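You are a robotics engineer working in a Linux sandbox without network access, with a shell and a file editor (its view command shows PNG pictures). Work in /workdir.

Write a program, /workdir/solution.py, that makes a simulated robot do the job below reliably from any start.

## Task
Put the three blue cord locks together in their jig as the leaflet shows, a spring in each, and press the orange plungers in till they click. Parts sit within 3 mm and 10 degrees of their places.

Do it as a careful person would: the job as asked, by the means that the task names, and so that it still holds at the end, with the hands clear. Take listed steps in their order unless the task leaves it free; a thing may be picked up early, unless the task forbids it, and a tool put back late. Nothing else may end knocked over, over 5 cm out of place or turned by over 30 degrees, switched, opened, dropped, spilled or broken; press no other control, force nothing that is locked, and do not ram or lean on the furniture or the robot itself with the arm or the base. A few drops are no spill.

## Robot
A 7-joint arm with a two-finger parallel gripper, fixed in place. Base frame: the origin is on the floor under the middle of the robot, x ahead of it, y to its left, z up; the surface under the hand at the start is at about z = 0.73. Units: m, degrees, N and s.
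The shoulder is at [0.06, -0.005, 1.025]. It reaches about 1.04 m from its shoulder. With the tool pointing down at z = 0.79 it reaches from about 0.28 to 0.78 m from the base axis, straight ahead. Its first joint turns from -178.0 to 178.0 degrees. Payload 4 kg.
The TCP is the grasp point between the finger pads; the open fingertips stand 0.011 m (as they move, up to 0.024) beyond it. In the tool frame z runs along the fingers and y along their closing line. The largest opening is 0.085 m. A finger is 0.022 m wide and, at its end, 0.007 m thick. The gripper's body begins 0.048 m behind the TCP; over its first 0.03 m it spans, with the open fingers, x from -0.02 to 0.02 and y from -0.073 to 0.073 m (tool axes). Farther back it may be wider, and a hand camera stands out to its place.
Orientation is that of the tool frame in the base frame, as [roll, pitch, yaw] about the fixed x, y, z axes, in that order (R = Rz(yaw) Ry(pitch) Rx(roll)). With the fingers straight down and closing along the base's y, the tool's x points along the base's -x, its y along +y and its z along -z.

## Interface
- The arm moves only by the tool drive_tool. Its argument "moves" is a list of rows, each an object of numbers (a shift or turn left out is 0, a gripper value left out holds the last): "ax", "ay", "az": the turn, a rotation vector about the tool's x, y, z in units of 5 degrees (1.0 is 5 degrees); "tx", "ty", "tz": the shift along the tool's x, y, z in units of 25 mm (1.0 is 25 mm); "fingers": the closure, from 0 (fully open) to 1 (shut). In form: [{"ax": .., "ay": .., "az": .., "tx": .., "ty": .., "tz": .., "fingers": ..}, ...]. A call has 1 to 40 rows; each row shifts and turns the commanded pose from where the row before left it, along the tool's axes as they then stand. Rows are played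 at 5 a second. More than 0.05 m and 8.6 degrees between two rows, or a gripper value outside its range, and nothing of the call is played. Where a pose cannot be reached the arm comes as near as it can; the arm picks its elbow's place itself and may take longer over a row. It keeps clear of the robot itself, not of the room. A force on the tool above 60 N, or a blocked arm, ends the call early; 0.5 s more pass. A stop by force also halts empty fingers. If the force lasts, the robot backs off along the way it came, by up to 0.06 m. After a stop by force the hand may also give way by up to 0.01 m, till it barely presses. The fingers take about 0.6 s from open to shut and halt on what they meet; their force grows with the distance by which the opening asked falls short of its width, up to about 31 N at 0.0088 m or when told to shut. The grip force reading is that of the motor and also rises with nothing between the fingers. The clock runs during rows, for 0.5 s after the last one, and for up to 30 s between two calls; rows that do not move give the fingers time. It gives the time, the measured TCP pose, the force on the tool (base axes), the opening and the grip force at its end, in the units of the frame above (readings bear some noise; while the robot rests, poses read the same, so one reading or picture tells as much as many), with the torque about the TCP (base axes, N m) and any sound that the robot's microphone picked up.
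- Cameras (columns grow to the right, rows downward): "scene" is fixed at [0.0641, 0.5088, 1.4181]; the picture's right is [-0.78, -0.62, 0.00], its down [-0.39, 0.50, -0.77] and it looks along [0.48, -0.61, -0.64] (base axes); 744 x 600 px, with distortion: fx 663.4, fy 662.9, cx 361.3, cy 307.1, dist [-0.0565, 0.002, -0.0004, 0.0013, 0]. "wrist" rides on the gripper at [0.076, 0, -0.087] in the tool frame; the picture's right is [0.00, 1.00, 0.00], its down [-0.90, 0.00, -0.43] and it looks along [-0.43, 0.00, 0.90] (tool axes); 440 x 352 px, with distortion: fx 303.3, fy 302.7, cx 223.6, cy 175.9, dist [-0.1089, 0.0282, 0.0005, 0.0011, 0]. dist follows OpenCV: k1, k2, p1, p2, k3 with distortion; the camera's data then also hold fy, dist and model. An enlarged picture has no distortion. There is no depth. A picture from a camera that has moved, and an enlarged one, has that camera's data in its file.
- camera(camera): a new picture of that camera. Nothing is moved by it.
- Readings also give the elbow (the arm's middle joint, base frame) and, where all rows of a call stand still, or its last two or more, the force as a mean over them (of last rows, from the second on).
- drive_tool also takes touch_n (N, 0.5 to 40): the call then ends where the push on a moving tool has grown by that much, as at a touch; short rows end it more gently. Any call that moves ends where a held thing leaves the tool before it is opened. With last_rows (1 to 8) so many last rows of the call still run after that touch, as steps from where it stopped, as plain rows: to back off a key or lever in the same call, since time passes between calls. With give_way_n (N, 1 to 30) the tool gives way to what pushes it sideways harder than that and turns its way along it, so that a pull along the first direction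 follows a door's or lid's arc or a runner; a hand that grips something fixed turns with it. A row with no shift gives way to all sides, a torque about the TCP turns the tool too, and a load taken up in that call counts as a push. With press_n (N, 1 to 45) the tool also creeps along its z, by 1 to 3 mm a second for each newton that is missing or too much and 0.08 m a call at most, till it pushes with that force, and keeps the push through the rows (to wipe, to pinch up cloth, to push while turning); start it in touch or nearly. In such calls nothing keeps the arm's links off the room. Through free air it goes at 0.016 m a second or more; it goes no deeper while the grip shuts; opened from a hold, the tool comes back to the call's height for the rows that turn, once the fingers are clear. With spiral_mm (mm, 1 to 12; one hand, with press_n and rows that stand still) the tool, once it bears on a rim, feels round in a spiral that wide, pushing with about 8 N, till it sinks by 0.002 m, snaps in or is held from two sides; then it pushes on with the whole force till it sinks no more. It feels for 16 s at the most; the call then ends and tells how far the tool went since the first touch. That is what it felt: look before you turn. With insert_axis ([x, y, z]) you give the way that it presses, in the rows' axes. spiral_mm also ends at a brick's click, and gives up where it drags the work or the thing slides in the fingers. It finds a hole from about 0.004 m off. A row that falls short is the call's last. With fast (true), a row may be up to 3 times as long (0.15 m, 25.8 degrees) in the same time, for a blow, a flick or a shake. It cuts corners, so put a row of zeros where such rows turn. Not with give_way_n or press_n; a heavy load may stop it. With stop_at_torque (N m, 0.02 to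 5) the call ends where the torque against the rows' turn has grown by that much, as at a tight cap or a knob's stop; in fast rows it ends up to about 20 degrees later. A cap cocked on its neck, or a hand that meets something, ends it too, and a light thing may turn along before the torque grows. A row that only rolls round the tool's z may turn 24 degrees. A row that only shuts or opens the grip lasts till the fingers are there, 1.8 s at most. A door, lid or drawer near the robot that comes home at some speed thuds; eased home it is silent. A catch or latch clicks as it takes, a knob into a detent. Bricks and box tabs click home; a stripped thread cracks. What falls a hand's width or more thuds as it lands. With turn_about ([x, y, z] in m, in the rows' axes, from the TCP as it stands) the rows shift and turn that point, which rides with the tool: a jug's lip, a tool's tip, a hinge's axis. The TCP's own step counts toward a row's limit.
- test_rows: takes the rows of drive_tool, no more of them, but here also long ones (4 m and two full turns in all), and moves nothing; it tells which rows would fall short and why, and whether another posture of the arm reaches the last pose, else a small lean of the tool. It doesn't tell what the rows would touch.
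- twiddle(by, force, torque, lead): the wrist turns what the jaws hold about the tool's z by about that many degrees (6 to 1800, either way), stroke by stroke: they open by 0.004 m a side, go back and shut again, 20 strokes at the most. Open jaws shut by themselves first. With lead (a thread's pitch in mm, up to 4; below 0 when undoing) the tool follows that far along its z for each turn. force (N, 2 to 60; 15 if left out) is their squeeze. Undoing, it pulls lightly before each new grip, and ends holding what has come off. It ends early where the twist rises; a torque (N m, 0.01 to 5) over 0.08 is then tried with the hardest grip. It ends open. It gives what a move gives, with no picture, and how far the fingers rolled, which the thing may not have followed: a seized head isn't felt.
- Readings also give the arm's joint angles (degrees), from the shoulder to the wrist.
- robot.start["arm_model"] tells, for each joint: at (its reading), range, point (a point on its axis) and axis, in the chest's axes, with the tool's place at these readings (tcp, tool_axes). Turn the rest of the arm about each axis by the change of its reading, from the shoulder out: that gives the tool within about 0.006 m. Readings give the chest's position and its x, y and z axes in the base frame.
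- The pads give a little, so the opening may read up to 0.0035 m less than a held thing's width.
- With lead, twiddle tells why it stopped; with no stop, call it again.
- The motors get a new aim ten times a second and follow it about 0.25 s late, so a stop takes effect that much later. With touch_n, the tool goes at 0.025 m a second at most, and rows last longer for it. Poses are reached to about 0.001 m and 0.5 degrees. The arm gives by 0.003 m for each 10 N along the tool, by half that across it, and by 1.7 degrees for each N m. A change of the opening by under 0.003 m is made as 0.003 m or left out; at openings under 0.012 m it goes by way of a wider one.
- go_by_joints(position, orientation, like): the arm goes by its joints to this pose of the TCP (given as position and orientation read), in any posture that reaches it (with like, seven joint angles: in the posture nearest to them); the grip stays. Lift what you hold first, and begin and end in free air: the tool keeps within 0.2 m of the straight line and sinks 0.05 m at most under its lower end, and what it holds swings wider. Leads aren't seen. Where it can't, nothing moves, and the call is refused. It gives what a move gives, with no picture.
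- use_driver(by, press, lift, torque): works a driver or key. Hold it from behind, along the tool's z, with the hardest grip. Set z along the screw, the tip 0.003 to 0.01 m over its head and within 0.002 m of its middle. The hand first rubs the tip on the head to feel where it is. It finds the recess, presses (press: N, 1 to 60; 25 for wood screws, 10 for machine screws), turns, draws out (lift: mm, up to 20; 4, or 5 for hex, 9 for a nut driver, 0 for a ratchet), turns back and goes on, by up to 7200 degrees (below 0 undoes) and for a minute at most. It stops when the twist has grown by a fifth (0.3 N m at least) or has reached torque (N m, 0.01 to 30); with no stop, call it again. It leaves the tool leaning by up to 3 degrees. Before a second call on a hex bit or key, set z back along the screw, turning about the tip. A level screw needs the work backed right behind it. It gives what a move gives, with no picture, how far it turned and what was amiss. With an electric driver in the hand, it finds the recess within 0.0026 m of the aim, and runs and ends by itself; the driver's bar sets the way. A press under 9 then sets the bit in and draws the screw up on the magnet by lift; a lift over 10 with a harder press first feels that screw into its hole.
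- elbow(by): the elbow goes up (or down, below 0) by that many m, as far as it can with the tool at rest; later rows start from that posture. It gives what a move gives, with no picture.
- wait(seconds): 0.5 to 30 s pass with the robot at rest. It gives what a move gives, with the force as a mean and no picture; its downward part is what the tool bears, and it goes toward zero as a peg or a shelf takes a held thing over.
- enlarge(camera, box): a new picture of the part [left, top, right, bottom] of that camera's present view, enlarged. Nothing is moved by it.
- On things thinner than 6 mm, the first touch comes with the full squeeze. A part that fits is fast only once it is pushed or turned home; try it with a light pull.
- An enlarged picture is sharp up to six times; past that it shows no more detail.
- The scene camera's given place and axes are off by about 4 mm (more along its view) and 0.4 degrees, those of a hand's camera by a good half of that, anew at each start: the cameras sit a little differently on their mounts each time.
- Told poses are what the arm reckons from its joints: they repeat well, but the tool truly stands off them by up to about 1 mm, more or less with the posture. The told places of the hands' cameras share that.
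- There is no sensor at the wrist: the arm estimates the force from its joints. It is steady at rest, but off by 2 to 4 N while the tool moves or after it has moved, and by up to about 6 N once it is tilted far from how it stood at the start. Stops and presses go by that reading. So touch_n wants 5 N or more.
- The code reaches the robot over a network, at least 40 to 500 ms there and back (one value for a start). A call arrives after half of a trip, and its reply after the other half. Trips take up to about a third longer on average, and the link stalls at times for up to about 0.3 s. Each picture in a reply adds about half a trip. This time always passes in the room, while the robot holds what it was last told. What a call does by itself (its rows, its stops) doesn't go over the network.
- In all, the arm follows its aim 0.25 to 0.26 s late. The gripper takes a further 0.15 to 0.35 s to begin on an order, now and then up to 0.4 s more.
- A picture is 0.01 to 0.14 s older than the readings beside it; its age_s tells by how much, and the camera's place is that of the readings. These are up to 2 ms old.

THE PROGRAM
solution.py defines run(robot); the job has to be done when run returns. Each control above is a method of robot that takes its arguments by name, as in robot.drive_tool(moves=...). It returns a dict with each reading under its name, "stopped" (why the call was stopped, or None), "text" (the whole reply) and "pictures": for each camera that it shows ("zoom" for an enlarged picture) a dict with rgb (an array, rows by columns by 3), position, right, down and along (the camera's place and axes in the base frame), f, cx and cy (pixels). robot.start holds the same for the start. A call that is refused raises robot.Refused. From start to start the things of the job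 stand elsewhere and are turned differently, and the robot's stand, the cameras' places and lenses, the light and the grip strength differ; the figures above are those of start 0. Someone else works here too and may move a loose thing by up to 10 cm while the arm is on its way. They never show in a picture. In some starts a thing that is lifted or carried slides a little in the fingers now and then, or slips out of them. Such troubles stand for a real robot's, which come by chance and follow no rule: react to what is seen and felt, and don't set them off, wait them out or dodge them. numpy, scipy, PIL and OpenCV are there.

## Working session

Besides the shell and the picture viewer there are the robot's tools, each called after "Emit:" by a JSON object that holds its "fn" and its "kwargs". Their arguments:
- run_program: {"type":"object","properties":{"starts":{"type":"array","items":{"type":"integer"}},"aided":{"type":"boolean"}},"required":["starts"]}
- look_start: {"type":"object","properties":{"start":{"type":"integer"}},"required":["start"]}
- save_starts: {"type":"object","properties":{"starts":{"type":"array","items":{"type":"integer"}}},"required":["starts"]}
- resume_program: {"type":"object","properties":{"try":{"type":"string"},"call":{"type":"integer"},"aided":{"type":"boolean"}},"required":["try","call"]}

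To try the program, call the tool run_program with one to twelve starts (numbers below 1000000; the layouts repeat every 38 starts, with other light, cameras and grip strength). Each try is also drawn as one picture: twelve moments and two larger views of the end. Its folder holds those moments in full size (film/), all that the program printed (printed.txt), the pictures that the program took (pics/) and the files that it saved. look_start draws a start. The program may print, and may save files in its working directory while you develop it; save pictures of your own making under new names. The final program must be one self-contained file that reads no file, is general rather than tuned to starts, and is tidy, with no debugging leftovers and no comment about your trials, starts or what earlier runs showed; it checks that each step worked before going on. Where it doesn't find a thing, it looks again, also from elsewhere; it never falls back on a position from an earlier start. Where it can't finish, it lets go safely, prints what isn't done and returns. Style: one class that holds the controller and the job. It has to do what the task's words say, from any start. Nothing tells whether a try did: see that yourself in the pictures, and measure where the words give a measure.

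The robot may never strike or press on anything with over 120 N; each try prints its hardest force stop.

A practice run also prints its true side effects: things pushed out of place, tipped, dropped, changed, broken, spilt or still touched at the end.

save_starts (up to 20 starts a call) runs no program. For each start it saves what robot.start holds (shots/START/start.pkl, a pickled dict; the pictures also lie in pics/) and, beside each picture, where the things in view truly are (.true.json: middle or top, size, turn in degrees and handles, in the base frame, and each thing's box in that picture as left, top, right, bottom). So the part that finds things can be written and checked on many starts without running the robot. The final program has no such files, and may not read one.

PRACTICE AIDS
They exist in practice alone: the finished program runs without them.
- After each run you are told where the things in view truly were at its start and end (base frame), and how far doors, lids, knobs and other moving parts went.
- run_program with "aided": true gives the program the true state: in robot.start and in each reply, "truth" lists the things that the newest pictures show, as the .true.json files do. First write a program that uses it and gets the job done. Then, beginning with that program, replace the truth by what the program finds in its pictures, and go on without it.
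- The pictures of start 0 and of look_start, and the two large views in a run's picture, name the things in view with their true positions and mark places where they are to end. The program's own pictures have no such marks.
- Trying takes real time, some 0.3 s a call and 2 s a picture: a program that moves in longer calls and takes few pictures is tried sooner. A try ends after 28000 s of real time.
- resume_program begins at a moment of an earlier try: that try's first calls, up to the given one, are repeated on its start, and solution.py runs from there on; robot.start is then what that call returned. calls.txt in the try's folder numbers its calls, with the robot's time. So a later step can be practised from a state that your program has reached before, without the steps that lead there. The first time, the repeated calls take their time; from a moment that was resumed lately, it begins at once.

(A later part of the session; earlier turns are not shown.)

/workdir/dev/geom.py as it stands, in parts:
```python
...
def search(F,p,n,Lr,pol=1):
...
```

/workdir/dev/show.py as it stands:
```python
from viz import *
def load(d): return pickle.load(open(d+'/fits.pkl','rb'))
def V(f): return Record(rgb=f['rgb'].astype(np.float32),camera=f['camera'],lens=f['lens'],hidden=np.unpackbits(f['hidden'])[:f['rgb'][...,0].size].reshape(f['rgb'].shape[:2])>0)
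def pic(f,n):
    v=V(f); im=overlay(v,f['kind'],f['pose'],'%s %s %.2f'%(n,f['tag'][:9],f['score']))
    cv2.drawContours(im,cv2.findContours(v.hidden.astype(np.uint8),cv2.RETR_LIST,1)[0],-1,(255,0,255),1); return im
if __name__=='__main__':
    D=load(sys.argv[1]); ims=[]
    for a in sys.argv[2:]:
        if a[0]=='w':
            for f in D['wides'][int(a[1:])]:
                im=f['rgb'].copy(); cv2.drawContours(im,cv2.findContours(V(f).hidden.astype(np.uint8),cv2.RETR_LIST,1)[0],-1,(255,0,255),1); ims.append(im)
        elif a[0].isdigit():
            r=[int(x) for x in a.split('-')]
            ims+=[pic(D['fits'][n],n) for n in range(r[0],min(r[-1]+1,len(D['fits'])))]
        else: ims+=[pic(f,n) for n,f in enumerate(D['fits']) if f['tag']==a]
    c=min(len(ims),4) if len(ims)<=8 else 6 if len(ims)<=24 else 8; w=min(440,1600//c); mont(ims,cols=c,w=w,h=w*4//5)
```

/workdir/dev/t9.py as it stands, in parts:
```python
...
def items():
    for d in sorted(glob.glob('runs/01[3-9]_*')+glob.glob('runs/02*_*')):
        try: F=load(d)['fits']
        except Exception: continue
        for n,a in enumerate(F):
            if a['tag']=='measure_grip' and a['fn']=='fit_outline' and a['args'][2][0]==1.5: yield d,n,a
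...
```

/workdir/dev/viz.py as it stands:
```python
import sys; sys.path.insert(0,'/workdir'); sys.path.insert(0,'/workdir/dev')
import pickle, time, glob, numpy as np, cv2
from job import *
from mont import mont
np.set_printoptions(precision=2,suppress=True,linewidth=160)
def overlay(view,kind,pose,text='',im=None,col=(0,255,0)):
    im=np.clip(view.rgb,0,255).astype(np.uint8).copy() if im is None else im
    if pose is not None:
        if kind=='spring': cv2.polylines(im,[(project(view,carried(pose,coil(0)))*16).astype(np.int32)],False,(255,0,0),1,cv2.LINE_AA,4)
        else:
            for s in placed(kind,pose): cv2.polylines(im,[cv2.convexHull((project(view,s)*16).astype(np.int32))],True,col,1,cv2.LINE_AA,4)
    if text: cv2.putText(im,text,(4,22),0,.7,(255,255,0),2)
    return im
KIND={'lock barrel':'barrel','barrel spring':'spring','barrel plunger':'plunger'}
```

Emit:
{"fn": "run_program", "kwargs": {"starts": [1,18,32,2,6,11,12,21,25,29,33,37]}}

```text
start 1: the program ran to its end; ended at 1285 s after 912 calls; force stops 0; side effects: none; picture: runs/026_start1/film.png
truly, at the start (base frame, m): lock barrel middle [0.58, 0.182, 0.748], turned -125.0 degrees; barrel spring middle [0.57, -0.058, 0.738], turned -62.0 degrees; lock barrel middle [0.711, -0.063, 0.748], turned -29.0 degrees; barrel spring middle [0.475, 0.008, 0.738], turned -141.0 degrees; lock barrel middle [0.731, 0.05, 0.748], turned 4.0 degrees; barrel spring middle [0.575, 0.038, 0.738], turned -89.0 degrees; barrel plunger middle [0.548, -0.188, 0.746], turned -98.0 degrees; barrel plunger middle [0.569, -0.006, 0.746], turned -90.0 degrees; barrel plunger middle [0.487, 0.083, 0.746], turned 12.0 degrees; red buckle socket middle [0.633, 0.448, 0.736], turned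 -82.0 degrees; black buckle clip middle [0.511, 0.524, 0.736], turned -102.0 degrees; yellow buckle clip middle [0.606, 0.531, 0.736], turned -80.0 degrees; peg block middle [0.502, -0.019, 0.739], turned -100.0 degrees; green buckle socket middle [0.723, 0.532, 0.736], turned -96.0 degrees; barrel lock leaflet middle [0.881, 0.095, 0.863], turned -95.0 degrees; yellow cord toggle middle [0.503, 0.635, 0.747], turned -40.0 degrees
truly, at the end (base frame, m): lock barrel middle [0.658, 0.084, 0.756], turned -90.0 degrees; lock barrel middle [0.658, 0.03, 0.756], turned -90.0 degrees; lock barrel middle [0.658, -0.025, 0.756], turned 90.0 degrees; barrel plunger middle [0.658, 0.03, 0.773], turned -85.0 degrees; barrel plunger middle [0.658, -0.025, 0.773], turned -91.0 degrees; barrel plunger middle [0.658, 0.084, 0.773], turned -89.0 degrees; barrel lock leaflet middle [0.881, 0.095, 0.863], turned -95.0 degrees; peg block middle [0.502, -0.019, 0.739], turned -100.0 degrees; red buckle socket middle [0.633, 0.448, 0.736], turned -82.0 degrees; box of d rings middle [0.968, -0.182, 0.83], turned -87.0 degrees; box of cord ends middle [0.968, -0.182, 0.79], turned -92.0 degrees; box of barrels middle [0.968, -0.182, 0.75], turned -90.0 degrees
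DROP barrel 2 [ 0.2 -0.7] 804
Setback: the barrel left the fingers
Setback: a spring is not where it was
DROP spring 1 [-2.   3.8] 790
Setback: the spring left the fingers
Setback: the plunger sits badly in the fingers
Setback: the plunger sits badly in the fingers
Setback: the plunger sits badly in the fingers
Setback: the plunger sits badly in the fingers
Setback: the plunger sits badly in the fingers
Setback: the plunger sits badly in the fingers
Setback: the plunger sits badly in the fingers
Setback: the plunger sits badly in the fingers
Setback: the plunger sits badly in the fingers
DROP plunger 1 [2.2 1.3] 799
Setback: the plunger left the fingers
Setback: the plunger sits badly in the fingers
All three cord locks are together.
end t1285 real 1362 cpu 81

start 18: the program ran to its end; ended at 1494 s after 839 calls; force stops 0; side effects: none; picture: runs/026_start18/film.png
truly, at the start (base frame, m): lock barrel middle [0.517, 0.145, 0.748], turned 141.0 degrees; barrel spring middle [0.389, -0.066, 0.738], turned 95.0 degrees; lock barrel middle [0.741, -0.143, 0.748], turned -96.0 degrees; barrel spring middle [0.56, -0.046, 0.738], turned 99.0 degrees; lock barrel middle [0.656, 0.062, 0.748], turned -35.0 degrees; barrel spring middle [0.512, 0.097, 0.738], turned 144.0 degrees; barrel plunger middle [0.485, -0.203, 0.746], turned 130.0 degrees; barrel plunger middle [0.589, -0.152, 0.746], turned 50.0 degrees; barrel plunger middle [0.498, -0.125, 0.746], turned -44.0 degrees; peg block middle [0.472, 0.041, 0.739], turned -102.0 degrees
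truly, at the end (base frame, m): lock barrel middle [0.608, 0.03, 0.756], turned 91.0 degrees; lock barrel middle [0.608, 0.085, 0.756], turned 90.0 degrees; lock barrel middle [0.608, -0.025, 0.756], turned -91.0 degrees; barrel plunger middle [0.608, 0.085, 0.773], turned 91.0 degrees; barrel plunger middle [0.608, -0.025, 0.773], turned 88.0 degrees; barrel plunger middle [0.608, 0.03, 0.773], turned -89.0 degrees; peg block middle [0.472, 0.041, 0.739], turned -102.0 degrees; barrel lock leaflet middle [0.86, 0.125, 0.863], turned -89.0 degrees; red buckle socket middle [0.583, 0.448, 0.736], turned -82.0 degrees; box of d rings middle [0.918, -0.182, 0.83], turned -87.0 degrees; box of cord ends middle [0.918, -0.182, 0.79], turned -92.0 degrees; box of barrels middle [0.918, -0.182, 0.75], turned -90.0 degrees
Setback: a barrel is not where it was
DROP barrel 2 [-16.5  -5.6] 781
Setback: the barrel left the fingers
DROP spring 1 [5.5 5.4] 793
Setback: the spring left the fingers
Setback: the spring left the fingers
Setback: a plunger is not where it was
Setback: a plunger is not where it was
Setback: a plunger is not where it was
Setback: a plunger is not where it was
DROP plunger 2 [-8.7  7.1] 826
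Setback: the plunger left the fingers
All three cord locks are together.
end t1494 real 1435 cpu 112

start 32: the program ran to its end; ended at 1228 s after 711 calls; force stops 0; side effects: none; picture: runs/026_start32/film.png
truly, at the start (base frame, m): lock barrel middle [0.604, 0.17, 0.748], turned 105.0 degrees; barrel spring middle [0.583, -0.113, 0.736], turned 81.0 degrees; lock barrel middle [0.669, 0.121, 0.748], turned 59.0 degrees; barrel spring middle [0.777, -0.131, 0.738], turned 66.0 degrees; lock barrel middle [0.826, 0.139, 0.748], turned 84.0 degrees; barrel spring middle [0.696, 0.034, 0.738], turned 146.0 degrees; barrel plunger middle [0.66, -0.242, 0.746], turned 125.0 degrees; barrel plunger middle [0.817, -0.063, 0.746], turned 164.0 degrees; barrel plunger middle [0.55, 0.02, 0.746], turned -59.0 degrees; peg block middle [0.625, -0.117, 0.739], turned -104.0 degrees
truly, at the end (base frame, m): lock barrel middle [0.758, -0.02, 0.756], turned 90.0 degrees; lock barrel middle [0.758, -0.075, 0.756], turned 90.0 degrees; lock barrel middle [0.758, 0.035, 0.756], turned 90.0 degrees; barrel plunger middle [0.758, -0.02, 0.773], turned 91.0 degrees; barrel plunger middle [0.758, 0.035, 0.773], turned 92.0 degrees; barrel plunger middle [0.758, -0.075, 0.773], turned -90.0 degrees; peg block middle [0.625, -0.117, 0.739], turned -104.0 degrees; barrel lock leaflet middle [1.015, 0.054, 0.863], turned -86.0 degrees; red buckle socket middle [0.733, 0.398, 0.736], turned -82.0 degrees; box of d rings middle [1.068, -0.232, 0.83], turned -87.0 degrees; box of cord ends middle [1.068, -0.232, 0.79], turned -92.0 degrees; box of barrels middle [1.068, -0.232, 0.75], turned -90.0 degrees
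DROP barrel 2 [-2.3  8.7] 796
Setback: the barrel left the fingers
DROP spring 2 [-32.    0.1] 808
Setback: the spring left the fingers
DROP plunger 2 [ 9.  -8.4] 826
Setback: the plunger left the fingers
All three cord locks are together.
end t1228 real 1319 cpu 77

start 2: the program ran to its end; ended at 1515 s after 753 calls; force stops 0; side effects: bl spring1 on the floor; picture: runs/026_start2/film.png
truly, at the start (base frame, m): lock barrel middle [0.569, 0.111, 0.748], turned -73.0 degrees; barrel spring middle [0.729, 0.022, 0.738], turned -165.0 degrees; lock barrel middle [0.679, 0.076, 0.748], turned -155.0 degrees; barrel spring middle [0.412, 0.149, 0.738], turned -45.0 degrees; lock barrel middle [0.554, 0.361, 0.748], turned -133.0 degrees; barrel spring middle [0.458, -0.024, 0.738], turned -52.0 degrees; barrel plunger middle [0.547, 0.052, 0.746], turned 73.0 degrees; barrel plunger middle [0.535, -0.148, 0.746], turned -5.0 degrees; barrel plunger middle [0.506, -0.007, 0.746], turned -175.0 degrees; peg block middle [0.478, 0.13, 0.739], turned -90.0 degrees; box of eyelets middle [0.918, -0.165, 0.83], turned -91.0 degrees
truly, at the end (base frame, m): lock barrel middle [0.608, 0.075, 0.756], turned -90.0 degrees; lock barrel middle [0.608, 0.13, 0.756], turned -90.0 degrees; barrel spring middle [0.65, -0.376, 0.006], turned -91.0 degrees; lock barrel middle [0.608, 0.186, 0.756], turned -89.0 degrees; barrel plunger middle [0.608, 0.075, 0.773], turned 90.0 degrees; barrel plunger middle [0.535, -0.148, 0.746], turned -5.0 degrees; barrel plunger middle [0.608, 0.13, 0.773], turned -91.0 degrees; peg block middle [0.478, 0.13, 0.739], turned -90.0 degrees; barrel lock leaflet middle [0.855, 0.194, 0.863], turned -89.0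 degrees; box of d rings middle [0.918, -0.082, 0.83], turned -87.0 degrees; box of cord ends middle [0.918, -0.082, 0.79], turned -92.0 degrees; box of barrels middle [0.918, -0.082, 0.75], turned -90.0 degrees; box of eyelets middle [0.918, -0.165, 0.83], turned -91.0 degrees; box of sliders middle [0.918, -0.165, 0.79], turned -88.0 degrees
DROP barrel 1 [  8.6 -11.8] 804
Setback: the barrel left the fingers
Setback: a spring is not where it was
DROP spring 1 [  2.6 -10.5] 791
Setback: the spring left the fingers
Not done: lock 3 lacks its spring, plunger.
end t1515 real 1360 cpu 107

start 6: the program ran to its end; ended at 1968 s after 1019 calls; force stops 0; side effects: none; picture: runs/026_start6/film.png
truly, at the start (base frame, m): lock barrel middle [0.613, 0.25, 0.748], turned -28.0 degrees; barrel spring middle [0.562, 0.193, 0.738], turned 83.0 degrees; lock barrel middle [0.688, -0.022, 0.748], turned -167.0 degrees; barrel spring middle [0.867, -0.185, 0.738], turned -114.0 degrees; lock barrel middle [0.83, 0.33, 0.748], turned -50.0 degrees; barrel spring middle [0.779, 0.02, 0.746], turned 166.0 degrees; barrel plunger middle [0.585, -0.171, 0.746], turned -167.0 degrees; barrel plunger middle [0.55, 0.052, 0.746], turned -61.0 degrees; barrel plunger middle [0.747, -0.117, 0.746], turned -166.0 degrees; peg block middle [0.628, 0.03, 0.739], turned -90.0 degrees
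truly, at the end (base frame, m): lock barrel middle [0.758, 0.086, 0.756], turned -88.0 degrees; lock barrel middle [0.758, -0.025, 0.756], turned -91.0 degrees; barrel spring middle [0.756, 0.086, 0.777], turned -33.0 degrees; lock barrel middle [0.758, 0.03, 0.756], turned -90.0 degrees; barrel plunger middle [0.585, -0.171, 0.746], turned -167.0 degrees; barrel plunger middle [0.758, 0.03, 0.773], turned -88.0 degrees; barrel plunger middle [0.758, -0.025, 0.773], turned -91.0 degrees; peg block middle [0.628, 0.03, 0.739], turned -90.0 degrees; barrel lock leaflet middle [0.986, 0.11, 0.863], turned -90.0 degrees; box of d rings middle [1.068, -0.182, 0.83], turned -87.0 degrees; box of cord ends middle [1.068, -0.182, 0.79], turned -92.0 degrees; box of barrels middle [1.068, -0.182, 0.75], turned -90.0 degrees; box of eyelets middle [1.068, -0.265, 0.83], turned -91.0 degrees; box of sliders middle [1.068, -0.265, 0.79], turned -88.0 degrees
DROP barrel 1 [-0.8 -3.3] 793
Setback: the barrel left the fingers
Setback: a barrel is not where it was
Setback: the barrel left the fingers
DROP spring 2 [2.7 6.9] 819
Setback: the spring left the fingers
Setback: the plunger left the fingers
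Not done: lock 3 lacks its spring, plunger.
end t1968 real 1822 cpu 147

start 11: the program ran to its end; ended at 647 s after 483 calls; force stops 0; side effects: none; picture: runs/026_start11/film.png
truly, at the start (base frame, m): lock barrel middle [0.527, 0.18, 0.748], turned 60.0 degrees; barrel spring middle [0.671, 0.253, 0.738], turned 119.0 degrees; lock barrel middle [0.462, 0.367, 0.748], turned 48.0 degrees; barrel spring middle [0.585, 0.138, 0.746], turned 41.0 degrees; lock barrel middle [0.534, -0.008, 0.748], turned -64.0 degrees; barrel spring middle [0.616, -0.044, 0.738], turned -69.0 degrees; barrel plunger middle [0.736, -0.187, 0.746], turned -128.0 degrees; barrel plunger middle [0.582, -0.088, 0.746], turned 129.0 degrees; barrel plunger middle [0.565, 0.07, 0.746], turned 59.0 degrees; peg block middle [0.478, 0.08, 0.739], turned -90.0 degrees; box of eyelets middle [0.918, -0.215, 0.83], turned -91.0 degrees
truly, at the end (base frame, m): lock barrel middle [0.608, 0.08, 0.756], turned 90.0 degrees; lock barrel middle [0.608, 0.136, 0.756], turned 90.0 degrees; lock barrel middle [0.608, 0.025, 0.756], turned -91.0 degrees; barrel plunger middle [0.608, 0.136, 0.773], turned 90.0 degrees; barrel plunger middle [0.608, 0.08, 0.773], turned 90.0 degrees; barrel plunger middle [0.608, 0.025, 0.773], turned 89.0 degrees; peg block middle [0.478, 0.08, 0.739], turned -90.0 degrees; barrel lock leaflet middle [0.881, 0.137, 0.863], turned -91.0 degrees; red buckle socket middle [0.583, 0.498, 0.736], turned -82.0 degrees; box of cord ends middle [0.918, -0.132, 0.79], turned -92.0 degrees; box of barrels middle [0.918, -0.132, 0.75], turned -90.0 degrees
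DROP barrel 1 [-2.8 21.9] 803
Setback: the barrel left the fingers
Setback: a spring is not where it was
DROP spring 2 [-0.7  5.5] 812
Setback: the spring left the fingers
DROP plunger 2 [-5.4 -2.6] 807
Setback: the plunger left the fingers
All three cord locks are together.
end t646 real 829 cpu 50

start 12: the program ran to its end; ended at 842 s after 580 calls; force stops 0; side effects: none; picture: runs/026_start12/film.png
truly, at the start (base frame, m): lock barrel middle [0.435, 0.247, 0.748], turned -104.0 degrees; barrel spring middle [0.425, 0.078, 0.738], turned 107.0 degrees; lock barrel middle [0.567, 0.01, 0.748], turned -125.0 degrees; barrel spring middle [0.387, -0.048, 0.738], turned -49.0 degrees; lock barrel middle [0.442, 0.136, 0.748], turned 174.0 degrees; barrel spring middle [0.63, -0.096, 0.746], turned 52.0 degrees; barrel plunger middle [0.546, 0.141, 0.746], turned -121.0 degrees; barrel plunger middle [0.468, -0.21, 0.746], turned 63.0 degrees; barrel plunger middle [0.545, -0.112, 0.746], turned -39.0 degrees; black buckle clip middle [0.461, 0.474, 0.736], turned -102.0 degrees; red buckle socket middle [0.583, 0.398, 0.736], turned -82.0 degrees; yellow buckle clip middle [0.556, 0.481, 0.736], turned -80.0 degrees; yellow cord toggle middle [0.453, 0.585, 0.747], turned -40.0 degrees
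truly, at the end (base frame, m): lock barrel middle [0.608, -0.02, 0.756], turned -90.0 degrees; lock barrel middle [0.608, -0.075, 0.756], turned -90.0 degrees; lock barrel middle [0.608, 0.035, 0.756], turned -91.0 degrees; barrel plunger middle [0.608, -0.02, 0.773], turned -90.0 degrees; barrel plunger middle [0.608, 0.035, 0.773], turned -91.0 degrees; barrel plunger middle [0.608, -0.075, 0.773], turned -90.0 degrees; barrel lock leaflet middle [0.792, 0.053, 0.863], turned -98.0 degrees; peg block middle [0.477, -0.02, 0.739], turned -90.0 degrees; red buckle socket middle [0.583, 0.398, 0.736], turned -82.0 degrees; box of d rings middle [0.918, -0.232, 0.83], turned -87.0 degrees; box of cord ends middle [0.918, -0.232, 0.79], turned -92.0 degrees; box of barrels middle [0.918, -0.232, 0.75], turned -90.0 degrees
DROP barrel 1 [2.9 3.9] 774
Setback: the barrel left the fingers
Setback: the barrel left the fingers
DROP spring 0 [ 1.7 -7.1] 815
Setback: the spring left the fingers
DROP plunger 2 [ 7.3 30.6] 821
Setback: the plunger left the fingers
All three cord locks are together.
end t842 real 1078 cpu 83

start 21: the program ran to its end; ended at 924 s after 646 calls; force stops 0; side effects: none; picture: runs/026_start21/film.png
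truly, at the start (base frame, m): lock barrel middle [0.5, 0.296, 0.748], turned -74.0 degrees; barrel spring middle [0.62, 0.027, 0.738], turned -138.0 degrees; lock barrel middle [0.75, 0.014, 0.748], turned -135.0 degrees; barrel spring middle [0.528, 0.209, 0.738], turned -148.0 degrees; lock barrel middle [0.806, 0.063, 0.748], turned 178.0 degrees; barrel spring middle [0.828, -0.091, 0.738], turned -114.0 degrees; barrel plunger middle [0.639, -0.115, 0.746], turned 37.0 degrees; barrel plunger middle [0.576, 0.194, 0.746], turned 88.0 degrees; barrel plunger middle [0.515, 0.074, 0.746], turned 163.0 degrees; peg block middle [0.578, 0.03, 0.739], turned -90.0 degrees
truly, at the end (base frame, m): lock barrel middle [0.708, -0.025, 0.756], turned -89.0 degrees; lock barrel middle [0.708, 0.086, 0.756], turned -88.0 degrees; lock barrel middle [0.708, 0.03, 0.756], turned -89.0 degrees; barrel plunger middle [0.708, -0.025, 0.773], turned 90.0 degrees; barrel plunger middle [0.708, 0.03, 0.773], turned 91.0 degrees; barrel plunger middle [0.708, 0.086, 0.773], turned -86.0 degrees; peg block middle [0.578, 0.03, 0.739], turned -90.0 degrees; barrel lock leaflet middle [0.967, 0.095, 0.863], turned -87.0 degrees; red buckle socket middle [0.683, 0.448, 0.736], turned -82.0 degrees
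DROP barrel 0 [ 7.  32.2] 789
Setback: the barrel left the fingers
DROP spring 0 [ 4.  -8.4] 812
Setback: the spring left the fingers
DROP plunger 1 [ -3.9 -14.4] 818
Setback: the plunger left the fingers
All three cord locks are together.
end t924 real 1120 cpu 70

start 25: the program ran to its end; ended at 644 s after 457 calls; force stops 0; side effects: none; picture: runs/026_start25/film.png
truly, at the start (base frame, m): lock barrel middle [0.774, 0.066, 0.748], turned 135.0 degrees; barrel spring middle [0.502, -0.149, 0.738], turned 142.0 degrees; lock barrel middle [0.506, 0.218, 0.748], turned -13.0 degrees; barrel spring middle [0.677, 0.266, 0.738], turned -131.0 degrees; lock barrel middle [0.599, 0.159, 0.748], turned -54.0 degrees; barrel spring middle [0.595, -0.081, 0.738], turned -75.0 degrees; barrel plunger middle [0.526, -0.108, 0.746], turned -158.0 degrees; barrel plunger middle [0.652, -0.096, 0.746], turned -153.0 degrees; barrel plunger middle [0.768, -0.078, 0.746], turned 101.0 degrees; peg block middle [0.528, 0.08, 0.739], turned -90.0 degrees
truly, at the end (base frame, m): lock barrel middle [0.658, 0.08, 0.756], turned 90.0 degrees; lock barrel middle [0.658, 0.135, 0.756], turned -90.0 degrees; lock barrel middle [0.658, 0.025, 0.756], turned -90.0 degrees; barrel plunger middle [0.658, 0.08, 0.773], turned -92.0 degrees; barrel plunger middle [0.658, 0.025, 0.773], turned -91.0 degrees; barrel plunger middle [0.658, 0.135, 0.773], turned -91.0 degrees; peg block middle [0.528, 0.08, 0.739], turned -90.0 degrees; barrel lock leaflet middle [0.911, 0.14, 0.863], turned -91.0 degrees; red buckle socket middle [0.633, 0.498, 0.736], turned -82.0 degrees; box of d rings middle [0.968, -0.132, 0.83], turned -87.0 degrees; box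 of cord ends middle [0.968, -0.132, 0.79], turned -92.0 degrees; box of barrels middle [0.968, -0.132, 0.75], turned -90.0 degrees
DROP barrel 1 [25.4 17.5] 788
Setback: the barrel left the fingers
DROP spring 0 [-0.8  1. ] 820
Setback: the spring left the fingers
DROP plunger 1 [-16.1  15.9] 794
Setback: the plunger left the fingers
Setback: there is no free place on the table
All three cord locks are together.
end t644 real 774 cpu 42

start 29: the program ran to its end; ended at 934 s after 633 calls; force stops 0; side effects: none; picture: runs/026_start29/film.png
truly, at the start (base frame, m): lock barrel middle [0.699, 0.091, 0.748], turned -46.0 degrees; barrel spring middle [0.605, 0.005, 0.746], turned 106.0 degrees; lock barrel middle [0.575, 0.325, 0.748], turned -119.0 degrees; barrel spring middle [0.556, -0.041, 0.738], turned -62.0 degrees; lock barrel middle [0.668, -0.006, 0.748], turned -69.0 degrees; barrel spring middle [0.509, -0.209, 0.738], turned -18.0 degrees; barrel plunger middle [0.598, -0.147, 0.746], turned -93.0 degrees; barrel plunger middle [0.46, -0.086, 0.746], turned -88.0 degrees; barrel plunger middle [0.664, -0.132, 0.746], turned -121.0 degrees; peg block middle [0.478, 0.03, 0.739], turned -90.0 degrees; barrel lock leaflet middle [0.843, 0.114, 0.863], turned -86.0 degrees
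truly, at the end (base frame, m): lock barrel middle [0.608, -0.026, 0.756], turned -91.0 degrees; lock barrel middle [0.608, 0.029, 0.756], turned -91.0 degrees; lock barrel middle [0.608, 0.084, 0.756], turned 89.0 degrees; barrel plunger middle [0.608, -0.026, 0.773], turned -90.0 degrees; barrel plunger middle [0.608, 0.029, 0.773], turned -90.0 degrees; barrel plunger middle [0.608, 0.084, 0.773], turned -92.0 degrees; peg block middle [0.478, 0.03, 0.739], turned -90.0 degrees; barrel lock leaflet middle [0.843, 0.114, 0.863], turned -86.0 degrees; red buckle socket middle [0.583, 0.448, 0.736], turned -82.0 degrees; box of d rings middle [0.918, -0.182, 0.83], turned -87.0 degrees; box of cord ends middle [0.918, -0.182, 0.79], turned -92.0 degrees; box of barrels middle [0.918, -0.182, 0.75], turned -90.0 degrees
DROP barrel 0 [-2.9  7. ] 786
Setback: the barrel left the fingers
Setback: the spring left the fingers
DROP spring 2 [-10.4   1. ] 795
Setback: the spring left the fingers
Setback: the spring left the fingers
DROP plunger 0 [ 2.9 -4. ] 796
Setback: the plunger left the fingers
Setback: there is no free place on the table
Setback: there is no free place on the table
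Setback: there is no free place on the table
Setback: there is no free place on the table
All three cord locks are together.
end t934 real 1141 cpu 80

start 33: the program ran to its end; ended at 1635 s after 1036 calls; force stops 0; side effects: none; picture: runs/026_start33/film.png
truly, at the start (base frame, m): lock barrel middle [0.775, 0.156, 0.748], turned -107.0 degrees; barrel spring middle [0.634, 0.295, 0.738], turned -52.0 degrees; lock barrel middle [0.644, -0.039, 0.748], turned -154.0 degrees; barrel spring middle [0.709, 0.164, 0.744], turned 178.0 degrees; lock barrel middle [0.686, 0.274, 0.748], turned -106.0 degrees; barrel spring middle [0.811, 0.265, 0.738], turned -66.0 degrees; barrel plunger middle [0.632, 0.091, 0.746], turned 174.0 degrees; barrel plunger middle [0.516, 0.099, 0.746], turned -79.0 degrees; barrel plunger middle [0.587, 0.186, 0.746], turned -21.0 degrees
truly, at the end (base frame, m): lock barrel middle [0.708, 0.08, 0.756], turned -90.0 degrees; lock barrel middle [0.708, 0.024, 0.756], turned -90.0 degrees; lock barrel middle [0.708, 0.134, 0.756], turned -89.0 degrees; barrel plunger middle [0.803, -0.041, 0.739], turned -19.0 degrees; barrel plunger middle [0.708, 0.08, 0.773], turned -90.0 degrees; barrel plunger middle [0.708, 0.024, 0.773], turned -88.0 degrees; peg block middle [0.578, 0.08, 0.739], turned -90.0 degrees; barrel lock leaflet middle [0.952, 0.156, 0.863], turned -93.0 degrees; box of d rings middle [1.018, -0.132, 0.83], turned -87.0 degrees; box of cord ends middle [1.018, -0.132, 0.79], turned -92.0 degrees; box of barrels middle [1.018, -0.132, 0.75], turned -90.0 degrees; box of eyelets middle [1.018, -0.215, 0.83], turned -91.0 degrees; box of sliders middle [1.018, -0.215, 0.79], turned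 -88.0 degrees
DROP barrel 1 [-2.1 -2.8] 795
Setback: the barrel left the fingers
DROP spring 1 [ 4.2 -8.3] 817
Setback: the spring left the fingers
Setback: the hand can't get to its place
Setback: the place for the spring is not as it should be
Setback: a barrel is not where it was
DROP plunger 0 [-1.6  1.4] 823
Setback: the plunger left the fingers
Setback: the plunger does not go in
Not done: lock 3 lacks its spring, plunger.
end t1635 real 1691 cpu 144

start 37: the program ran to its end; ended at 946 s after 658 calls; force stops 0; side effects: none; picture: runs/026_start37/film.png
truly, at the start (base frame, m): lock barrel middle [0.62, 0.088, 0.748], turned 19.0 degrees; barrel spring middle [0.626, -0.032, 0.738], turned -175.0 degrees; lock barrel middle [0.501, -0.104, 0.748], turned 165.0 degrees; barrel spring middle [0.636, 0.038, 0.738], turned 116.0 degrees; lock barrel middle [0.526, 0.086, 0.748], turned -63.0 degrees; barrel spring middle [0.657, 0.25, 0.738], turned 89.0 degrees; barrel plunger middle [0.768, -0.001, 0.746], turned 4.0 degrees; barrel plunger middle [0.644, -0.26, 0.746], turned 71.0 degrees; barrel plunger middle [0.574, 0.145, 0.746], turned 53.0 degrees; peg block middle [0.578, -0.02, 0.739], turned -90.0 degrees
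truly, at the end (base frame, m): lock barrel middle [0.708, 0.035, 0.756], turned -90.0 degrees; lock barrel middle [0.708, -0.02, 0.756], turned 90.0 degrees; lock barrel middle [0.708, -0.074, 0.756], turned -91.0 degrees; barrel plunger middle [0.708, -0.074, 0.773], turned 87.0 degrees; barrel plunger middle [0.708, -0.02, 0.773], turned -92.0 degrees; barrel plunger middle [0.708, 0.035, 0.773], turned -90.0 degrees; peg block middle [0.578, -0.02, 0.739], turned -90.0 degrees; barrel lock leaflet middle [0.978, 0.083, 0.863], turned -92.0 degrees; red buckle socket middle [0.683, 0.398, 0.736], turned -82.0 degrees; box of d rings middle [1.018, -0.232, 0.83], turned -87.0 degrees; box of cord ends middle [1.018, -0.232, 0.79], turned -92.0 degrees; box of barrels middle [1.018, -0.232, 0.75], turned -90.0 degrees
DROP barrel 0 [ 3.6 -0.3] 766
Setback: the barrel left the fingers
DROP spring 0 [-17. -36.] 790
Setback: the spring left the fingers
DROP plunger 1 [4.8 6.5] 808
Setback: the plunger left the fingers
Setback: the plunger left the fingers
Setback: the plunger left the fingers
Setback: there is no free place on the table
All three cord locks are together.
end t946 real 1105 cpu 84
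```

```bash
cd /workdir && grep -n -m1 "sits badly" runs/026_start1/log.txt; awk '/pick plunger\[/{f=1} f' runs/026_start1/log.txt | grep -v -e wide -e check_spot -e "^      t" | sed 's/  */ /g' | cut -c1-130 | head -48
```

```text
297:  !! insert RuntimeError('the plunger sits badly in the fingers') [658.3 -25.5 875.6] [18.6, 52.8, 47.3, 68.1, -38.4, 73.6, -64.3]
t625 pick plunger[569.9 -5.7 746.1]
 #129 pick plunger 0.95 [570.6 -6. 730.1] ax[0.0, 0.0, 1.0] h90
 #130 pick plunger 0.96 [569.6 -5.6 730.1] ax[0.0, 0.0, 1.0] h90
 plan_grasp plunger [569.7 -5.6 752.1] yaw/tilt [-89.6 0. ] w 19 gap 8 direct True rest 0 cost 0.3
t650 insert 0
 #131 measure_grip plunger 0.65 [659.4 -24.6 829.4] ax[-0.01, 0.0, 1.0] h89
 #132 measure_grip plunger 0.89 [659.4 -27.1 834.1] ax[-0.01, -0.0, 1.0] h89
 #133 measure_grip plunger 0.90 [659.4 -27.3 834.4] ax[-0.01, -0.0, 1.0] h89
 measure_grip (True, '[ 2.1 -0.6 41.5] ax[-0.01, 0.0, -1.0] h180', 'w18.8')
 !! insert RuntimeError('the plunger sits badly in the fingers') [658.3 -25.5 875.6] [18.6, 52.8, 47.3, 68.1, -38.4, 73.6, -64.3]
t653 recover
t653 put_down 0.0
 #134 measure_grip plunger 0.64 [659.5 -24.8 829.4] ax[-0.01, 0.0, 1.0] h89
 #135 measure_grip plunger 0.88 [659.5 -27.3 834. ] ax[-0.01, -0.0, 1.0] h89
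 #136 measure_grip plunger 0.89 [659.5 -27.5 834.3] ax[-0.01, -0.01, 1.0] h89
 measure_grip (True, '[ 2.3 -0.7 41.6] ax[-0.01, 0.0, -1.0] h180', 'w18.8')
 #137 measure_grip plunger 0.63 [ 619.5 -127.6 796. ] ax[-0.0, 0.01, 1.0] h93
 #138 measure_grip plunger 0.85 [ 619.6 -129.7 800. ] ax[-0.0, 0.0, 1.0] h93
 #139 measure_grip plunger 0.86 [ 619.7 -130. 800.4] ax[-0.0, -0.0, 1.0] h93
 measure_grip (True, '[ 0.2 -0.8 46.2] ax[-0.01, 0.0, -1.0] h179', 'w18.8')
 plan_grasp plunger [ 619.3 -129.4 752. ] yaw/tilt [-86.6 0. ] w 19 gap 8 direct True rest 0 cost 0.2
t665 pick plunger[ 619.3 -129.4 746. ]
 #140 pick plunger 0.96 [ 619.5 -128.9 730.1] ax[0.0, 0.0, 1.0] h93
 #141 pick plunger 0.95 [ 618.9 -128.5 730.1] ax[0.0, 0.0, 1.0] h92
 plan_grasp plunger [ 618.9 -128.5 752.1] yaw/tilt [-87.5 0. ] w 19 gap 8 direct True rest 0 cost 0.3
t686 insert 0
 #142 measure_grip plunger 0.64 [660. -25.1 829. ] ax[-0.0, 0.0, 1.0] h90
 #143 measure_grip plunger 0.85 [660. -27.3 833.1] ax[-0.0, 0.0, 1.0] h90
 #144 measure_grip plunger 0.87 [660.1 -27.6 833.7] ax[-0.0, -0.01, 1.0] h89
 measure_grip (True, '[ 2.6 -1.1 41.7] ax[-0.0, -0.0, -1.0] h180', 'w18.8')
 #145 insert seated barrel 0.86 [659.2 -24.4 738.1] ax[0.0, 0.0, 1.0] h89
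 #146 measure_grip plunger 0.64 [660.1 -22.1 775. ] ax[-0.0, 0.01, 1.0] h89
 #147 measure_grip plunger 0.90 [660.1 -24.4 779.1] ax[-0.0, 0.0, 1.0] h89
 #148 measure_grip plunger 0.92 [660.1 -24.7 779.5] ax[-0.0, -0.0, 1.0] h88
 measure_grip (True, '[ 2. -1. 41.5] ax[-0.0, 0.0, -1.0] h180', 'w18.8')
 !! insert RuntimeError('the plunger sits badly in the fingers') [659. -22.4 820.6] [18.7, 57.0, 45.5, 70.4, -40.1, 68.2, -63.9]
t692 recover
t693 put_down 0.0
 #149 measure_grip plunger 0.63 [659.4 -22.7 805.1] ax[-0.01, 0.0, 1.0] h89
 #150 measure_grip plunger 0.84 [659.3 -25.1 809.7] ax[-0.0, 0.0, 1.0] h89
 #151 measure_grip plunger 0.87 [659.4 -25.4 810.2] ax[-0.0, -0.0, 1.0] h88
 measure_grip (True, '[ 2.8 -0.9 41.4] ax[-0.0, 0.0, -1.0] h179', 'w18.8')
 #152 measure_grip plunger 0.64 [ 619.3 -126.9 795.8] ax[-0.0, -0.0, 1.0] h93
 #153 measure_grip plunger 0.86 [ 619.4 -129. 799.7] ax[-0.0, -0.0, 1.0] h93
 #154 measure_grip plunger 0.87 [ 619.5 -129.3 800.2] ax[-0.0, -0.01, 1.0] h92
 measure_grip (True, '[ 0.2 -0.9 45.8] ax[-0.0, 0.0, -1.0] h179', 'w18.8')
 plan_grasp plunger [ 619.3 -129.4 752. ] yaw/tilt [-87. 0.] w 19 gap 8 direct True rest 0 cost 0.2
t709 pick plunger[ 619.3 -129.4 746. ]
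```

```bash
cd /workdir && python3 dev/show.py runs/026_start1 131 133 134 136 137 139 146 148
```

```text
(no output)
```

View /tmp/m.png

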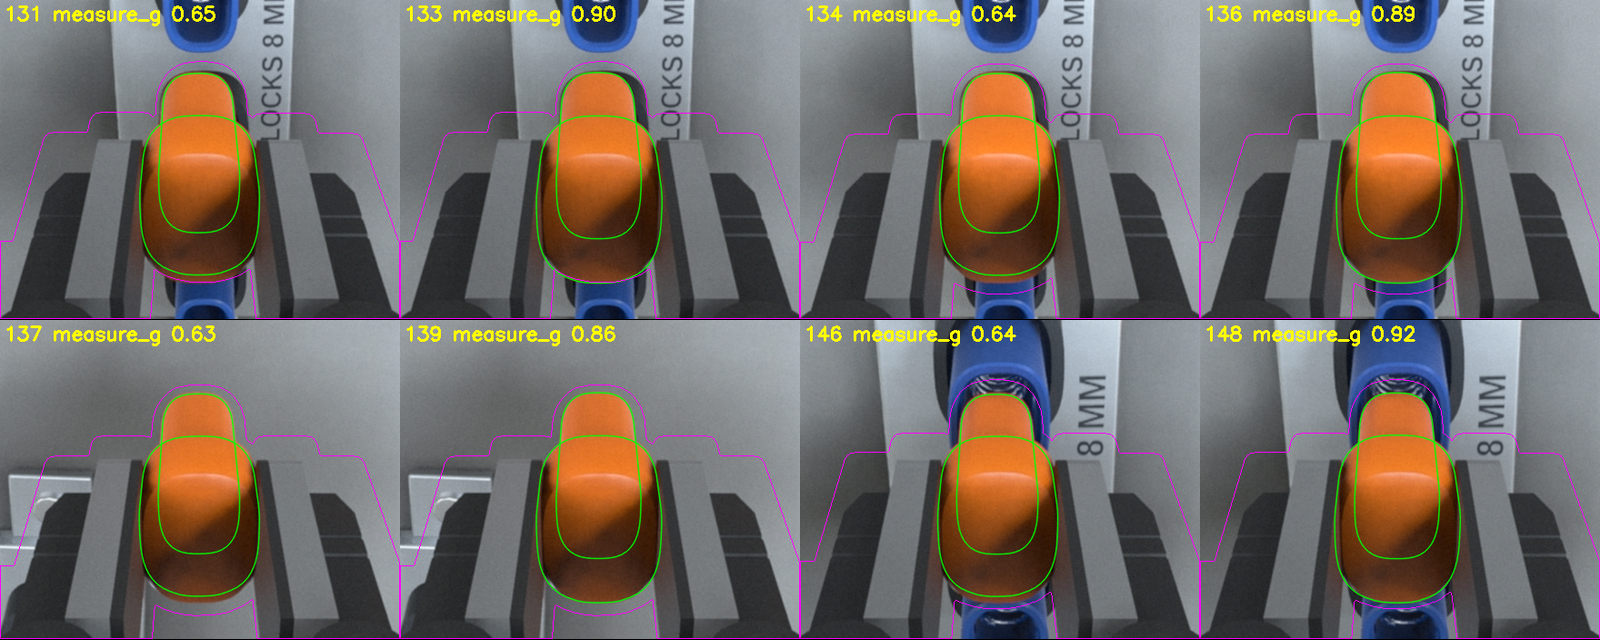

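```bash
cd /workdir && python3 - <<'E'
import glob,re,numpy as np
for f in sorted(glob.glob('runs/02[246]_*/log.txt')):
    t=open(f).read(); m=re.search(r'calibrate \(True.*array\((\[.*?\])\), (\[.*?\])',t)
    L=t.split('\n'); d={'barrel':[],'plunger':[]}
    for i,l in enumerate(L[:-3]):
        a=[re.search(r'#\d+ measure_grip (barrel|plunger) ([\d.]+) \[\s*(\S+)\s+(\S+)\s+([\d.]+)',x) for x in L[i:i+3]]
        if all(a) and 'ax' in l and re.search(r'1\.0\] h',l): d[a[0][1]].append(float(a[1][5])-float(a[0][5]))
    # heights from two views
    print(f[5:-8].ljust(12),m and (m[1],m[2]),{k:round(float(np.median(v)),1) for k,v in d.items() if v})
E
```

```text
022_start13  ('[-1.6,  0.9, -1.9]', '[0.19, -0.09, -0.04]') {'barrel': 1.1, 'plunger': 1.8}
022_start16  ('[0.9, 1. , 0.6]', '[-0.16, -0.03, -0.02]') {'barrel': 0.9, 'plunger': 1.3}
022_start17  ('[-1.3,  0. ,  0.3]', '[0.05, -0.04, -0.04]') {'barrel': 1.3, 'plunger': 1.6}
022_start19  ('[ 2.6,  1.1, -2.6]', '[-0.17, 0.15, 0.03]') {'barrel': 1.0, 'plunger': 1.1}
022_start20  ('[ 0.6, -0.7,  1.3]', '[0.18, 0.14, 0.15]') {'barrel': 1.4, 'plunger': 1.4}
022_start22  ('[-1.7, -0.5, -0.3]', '[-0.13, -0.03, 0.02]') {'barrel': 1.2, 'plunger': 1.4}
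022_start23  ('[-0. , -0.8, -1.2]', '[-0.13, 0.01, 0.01]') {'barrel': 1.0, 'plunger': 1.4}
022_start24  ('[ 0.1, -0.3, -1.3]', '[-0.03, 0.14, 0.05]') {'barrel': 1.3, 'plunger': 1.6}
022_start26  ('[-1.7, -1. ,  4.1]', '[0.0, 0.12, 0.14]') {'barrel': 0.7, 'plunger': 0.9}
022_start7   ('[-1.7, -2.3, -1.5]', '[-0.13, 0.1, 0.09]') {'barrel': 1.0, 'plunger': 1.1}
022_start8   ('[-3.8, -0.7, -1.1]', '[-0.03, -0.19, -0.04]') {'barrel': 1.2, 'plunger': 1.5}
022_start9   ('[ 1.6, -2.1, -1.7]', '[0.06, 0.05, -0.01]') {'barrel': 0.9, 'plunger': 0.9}
024_start1   ('[-2.3, -0.5,  4.8]', '[0.27, 0.08, 0.08]') {'barrel': 1.9, 'plunger': 2.6}
024_start10  ('[-0.3,  0.2,  2.5]', '[-0.08, -0.03, 0.03]') {'barrel': 1.4, 'plunger': 1.6}
024_start13  ('[-1.6,  0.8, -2. ]', '[0.19, -0.09, -0.05]') {'barrel': 1.2, 'plunger': 1.8}
024_start24  ('[ 0.1, -0.4, -1.3]', '[-0.04, 0.15, 0.05]') {'barrel': 0.7, 'plunger': 1.1}
024_start27  ('[-0. , -0.8, -0.7]', '[-0.09, 0.15, 0.1]') {'barrel': 1.2, 'plunger': 1.1}
024_start31  ('[ 0.2, -1.5, -4.6]', '[-0.08, -0.08, 0.0]') {'barrel': 0.4, 'plunger': 1.5}
024_start36  ('[ 1.1,  0.3, -1.9]', '[-0.11, -0.12, -0.02]') {'barrel': 1.1, 'plunger': 1.8}
024_start5   ('[ 1.2, -1.4,  1.7]', '[-0.05, -0.02, -0.04]') {'barrel': 0.8, 'plunger': 1.3}
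026_start1   ('[-1.5, -0.2,  3.9]', '[0.23, -0.03, 0.01]') {'barrel': 2.3, 'plunger': 4.2}
026_start11  ('[ 0.5, -1.5,  0. ]', '[0.0, -0.06, -0.07]') {'barrel': 1.1, 'plunger': 1.0}
026_start12  ('[0.7, 0.3, 1.5]', '[-0.14, -0.02, -0.03]') {'barrel': 1.4, 'plunger': 1.7}
026_start18  ('[-0.3, -0.1,  0.7]', '[-0.24, 0.14, 0.12]') {'barrel': 1.5, 'plunger': 1.5}
026_start2   ('[ 1.6, -1.5, -0.1]', '[0.08, 0.03, 0.08]') {'barrel': 1.3, 'plunger': 1.4}
026_start21  ('[-1.4,  0.6, -0.6]', '[-0.23, -0.01, 0.11]') {'barrel': 0.8, 'plunger': 1.5}
026_start25  ('[-2.5,  1.5, -2.5]', '[-0.16, 0.15, 0.1]') {'barrel': 1.4, 'plunger': 1.3}
026_start29  ('[ 0.5,  0.4, -6.7]', '[0.01, -0.13, -0.13]') {'barrel': 1.3, 'plunger': 1.0}
026_start32  ('[ 0.8, -0.8,  0.9]', '[-0.05, 0.18, 0.1]') {'barrel': 1.5, 'plunger': 1.4}
026_start33  ('[-2. , -1.1, -0.8]', '[0.1, 0.13, 0.24]') {'barrel': 1.3, 'plunger': 1.5}
026_start37  ('[-0.2, -0.7, -3.2]', '[-0.16, -0.01, -0.08]') {'barrel': 1.2, 'plunger': 1.8}
026_start6   ('[-1., -1., -2.]', '[0.06, -0.11, 0.07]') {'barrel': 1.4, 'plunger': 1.4}
```

```bash
cd /workdir && for r in 024 026; do grep "#[0-9]* calibrate" runs/${r}_start1/log.txt | sed 's/  */ /g' | cut -c1-62; echo; done; python3 dev/show.py runs/026_start1 0-14
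```

```text
 #0 calibrate socket 0.70 [661. -25.6 738.3] ax[-0.0, -0.0, 1.
 #1 calibrate socket 0.69 [660.8 29.5 738.3] ax[0.0, 0.0, 1.0]
 #2 calibrate socket 0.72 [660.8 86.3 738.3] ax[-0.0, 0.0, 1.0
 #3 calibrate socket 0.68 [661.3 -27.6 738.1] ax[-0.0, 0.0, 1.
 #4 calibrate socket 0.64 [661.1 30. 738.1] ax[-0.0, 0.0, 1.0]
 #5 calibrate socket 0.70 [660.9 87.6 738.1] ax[0.0, 0.0, 1.0]
 #6 calibrate socket 0.66 [657.9 -27.1 737.9] ax[-0.0, 0.0, 1.
 #7 calibrate socket 0.58 [657.7 27.1 737.9] ax[-0.0, -0.0, 1.
 #8 calibrate socket 0.56 [657.9 83.8 738.1] ax[-0.0, 0.0, 1.0
 #9 calibrate socket 0.61 [656.2 -24.1 737.8] ax[-0.0, -0.0, 1
 #10 calibrate socket 0.54 [656.1 29.6 738.1] ax[0.0, 0.0, 1.0
 #11 calibrate socket 0.58 [656.1 87.1 738.1] ax[0.0, -0.0, 1.
 #12 calibrate socket 0.63 [657.9 -23.9 738. ] ax[0.0, 0.0, 1.
 #13 calibrate socket 0.60 [657.8 32.8 738. ] ax[0.0, 0.0, 1.0
 #14 calibrate socket 0.72 [657.3 85.6 738.3] ax[-0.0, 0.0, 1.

 #0 calibrate socket 0.73 [660.9 -25.8 738.4] ax[0.0, -0.0, 1.
 #1 calibrate socket 0.70 [660.9 29.5 738.3] ax[0.0, 0.0, 1.0]
 #2 calibrate socket 0.72 [660.9 86.3 738.3] ax[0.0, 0.0, 1.0]
 #3 calibrate socket 0.68 [661.3 -27.7 738.1] ax[-0.0, 0.0, 1.
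 #4 calibrate socket 0.65 [661.2 29.9 738. ] ax[-0.0, 0.0, 1.0
 #5 calibrate socket 0.70 [660.9 87.6 738.1] ax[0.0, 0.0, 1.0]
 #6 calibrate socket 0.66 [657.9 -27.1 737.9] ax[-0.0, 0.0, 1.
 #7 calibrate socket 0.58 [657.7 27.1 737.9] ax[-0.0, -0.0, 1.
 #8 calibrate socket 0.56 [657.9 83.8 738.1] ax[-0.0, 0.0, 1.0
 #9 calibrate socket 0.62 [658.2 -24.7 737.8] ax[0.0, -0.0, 1.
 #10 calibrate socket 0.54 [656.1 29.6 738.1] ax[0.0, 0.0, 1.0
 #11 calibrate socket 0.59 [657.9 87. 738. ] ax[-0.0, 0.0, 1.0
 #12 calibrate socket 0.63 [657.8 -23.9 738.1] ax[-0.0, -0.0, 
 #13 calibrate socket 0.60 [657.7 32.8 738.1] ax[0.0, 0.0, 1.0
 #14 calibrate socket 0.72 [657.3 85.6 738.3] ax[-0.0, 0.0, 1.
```

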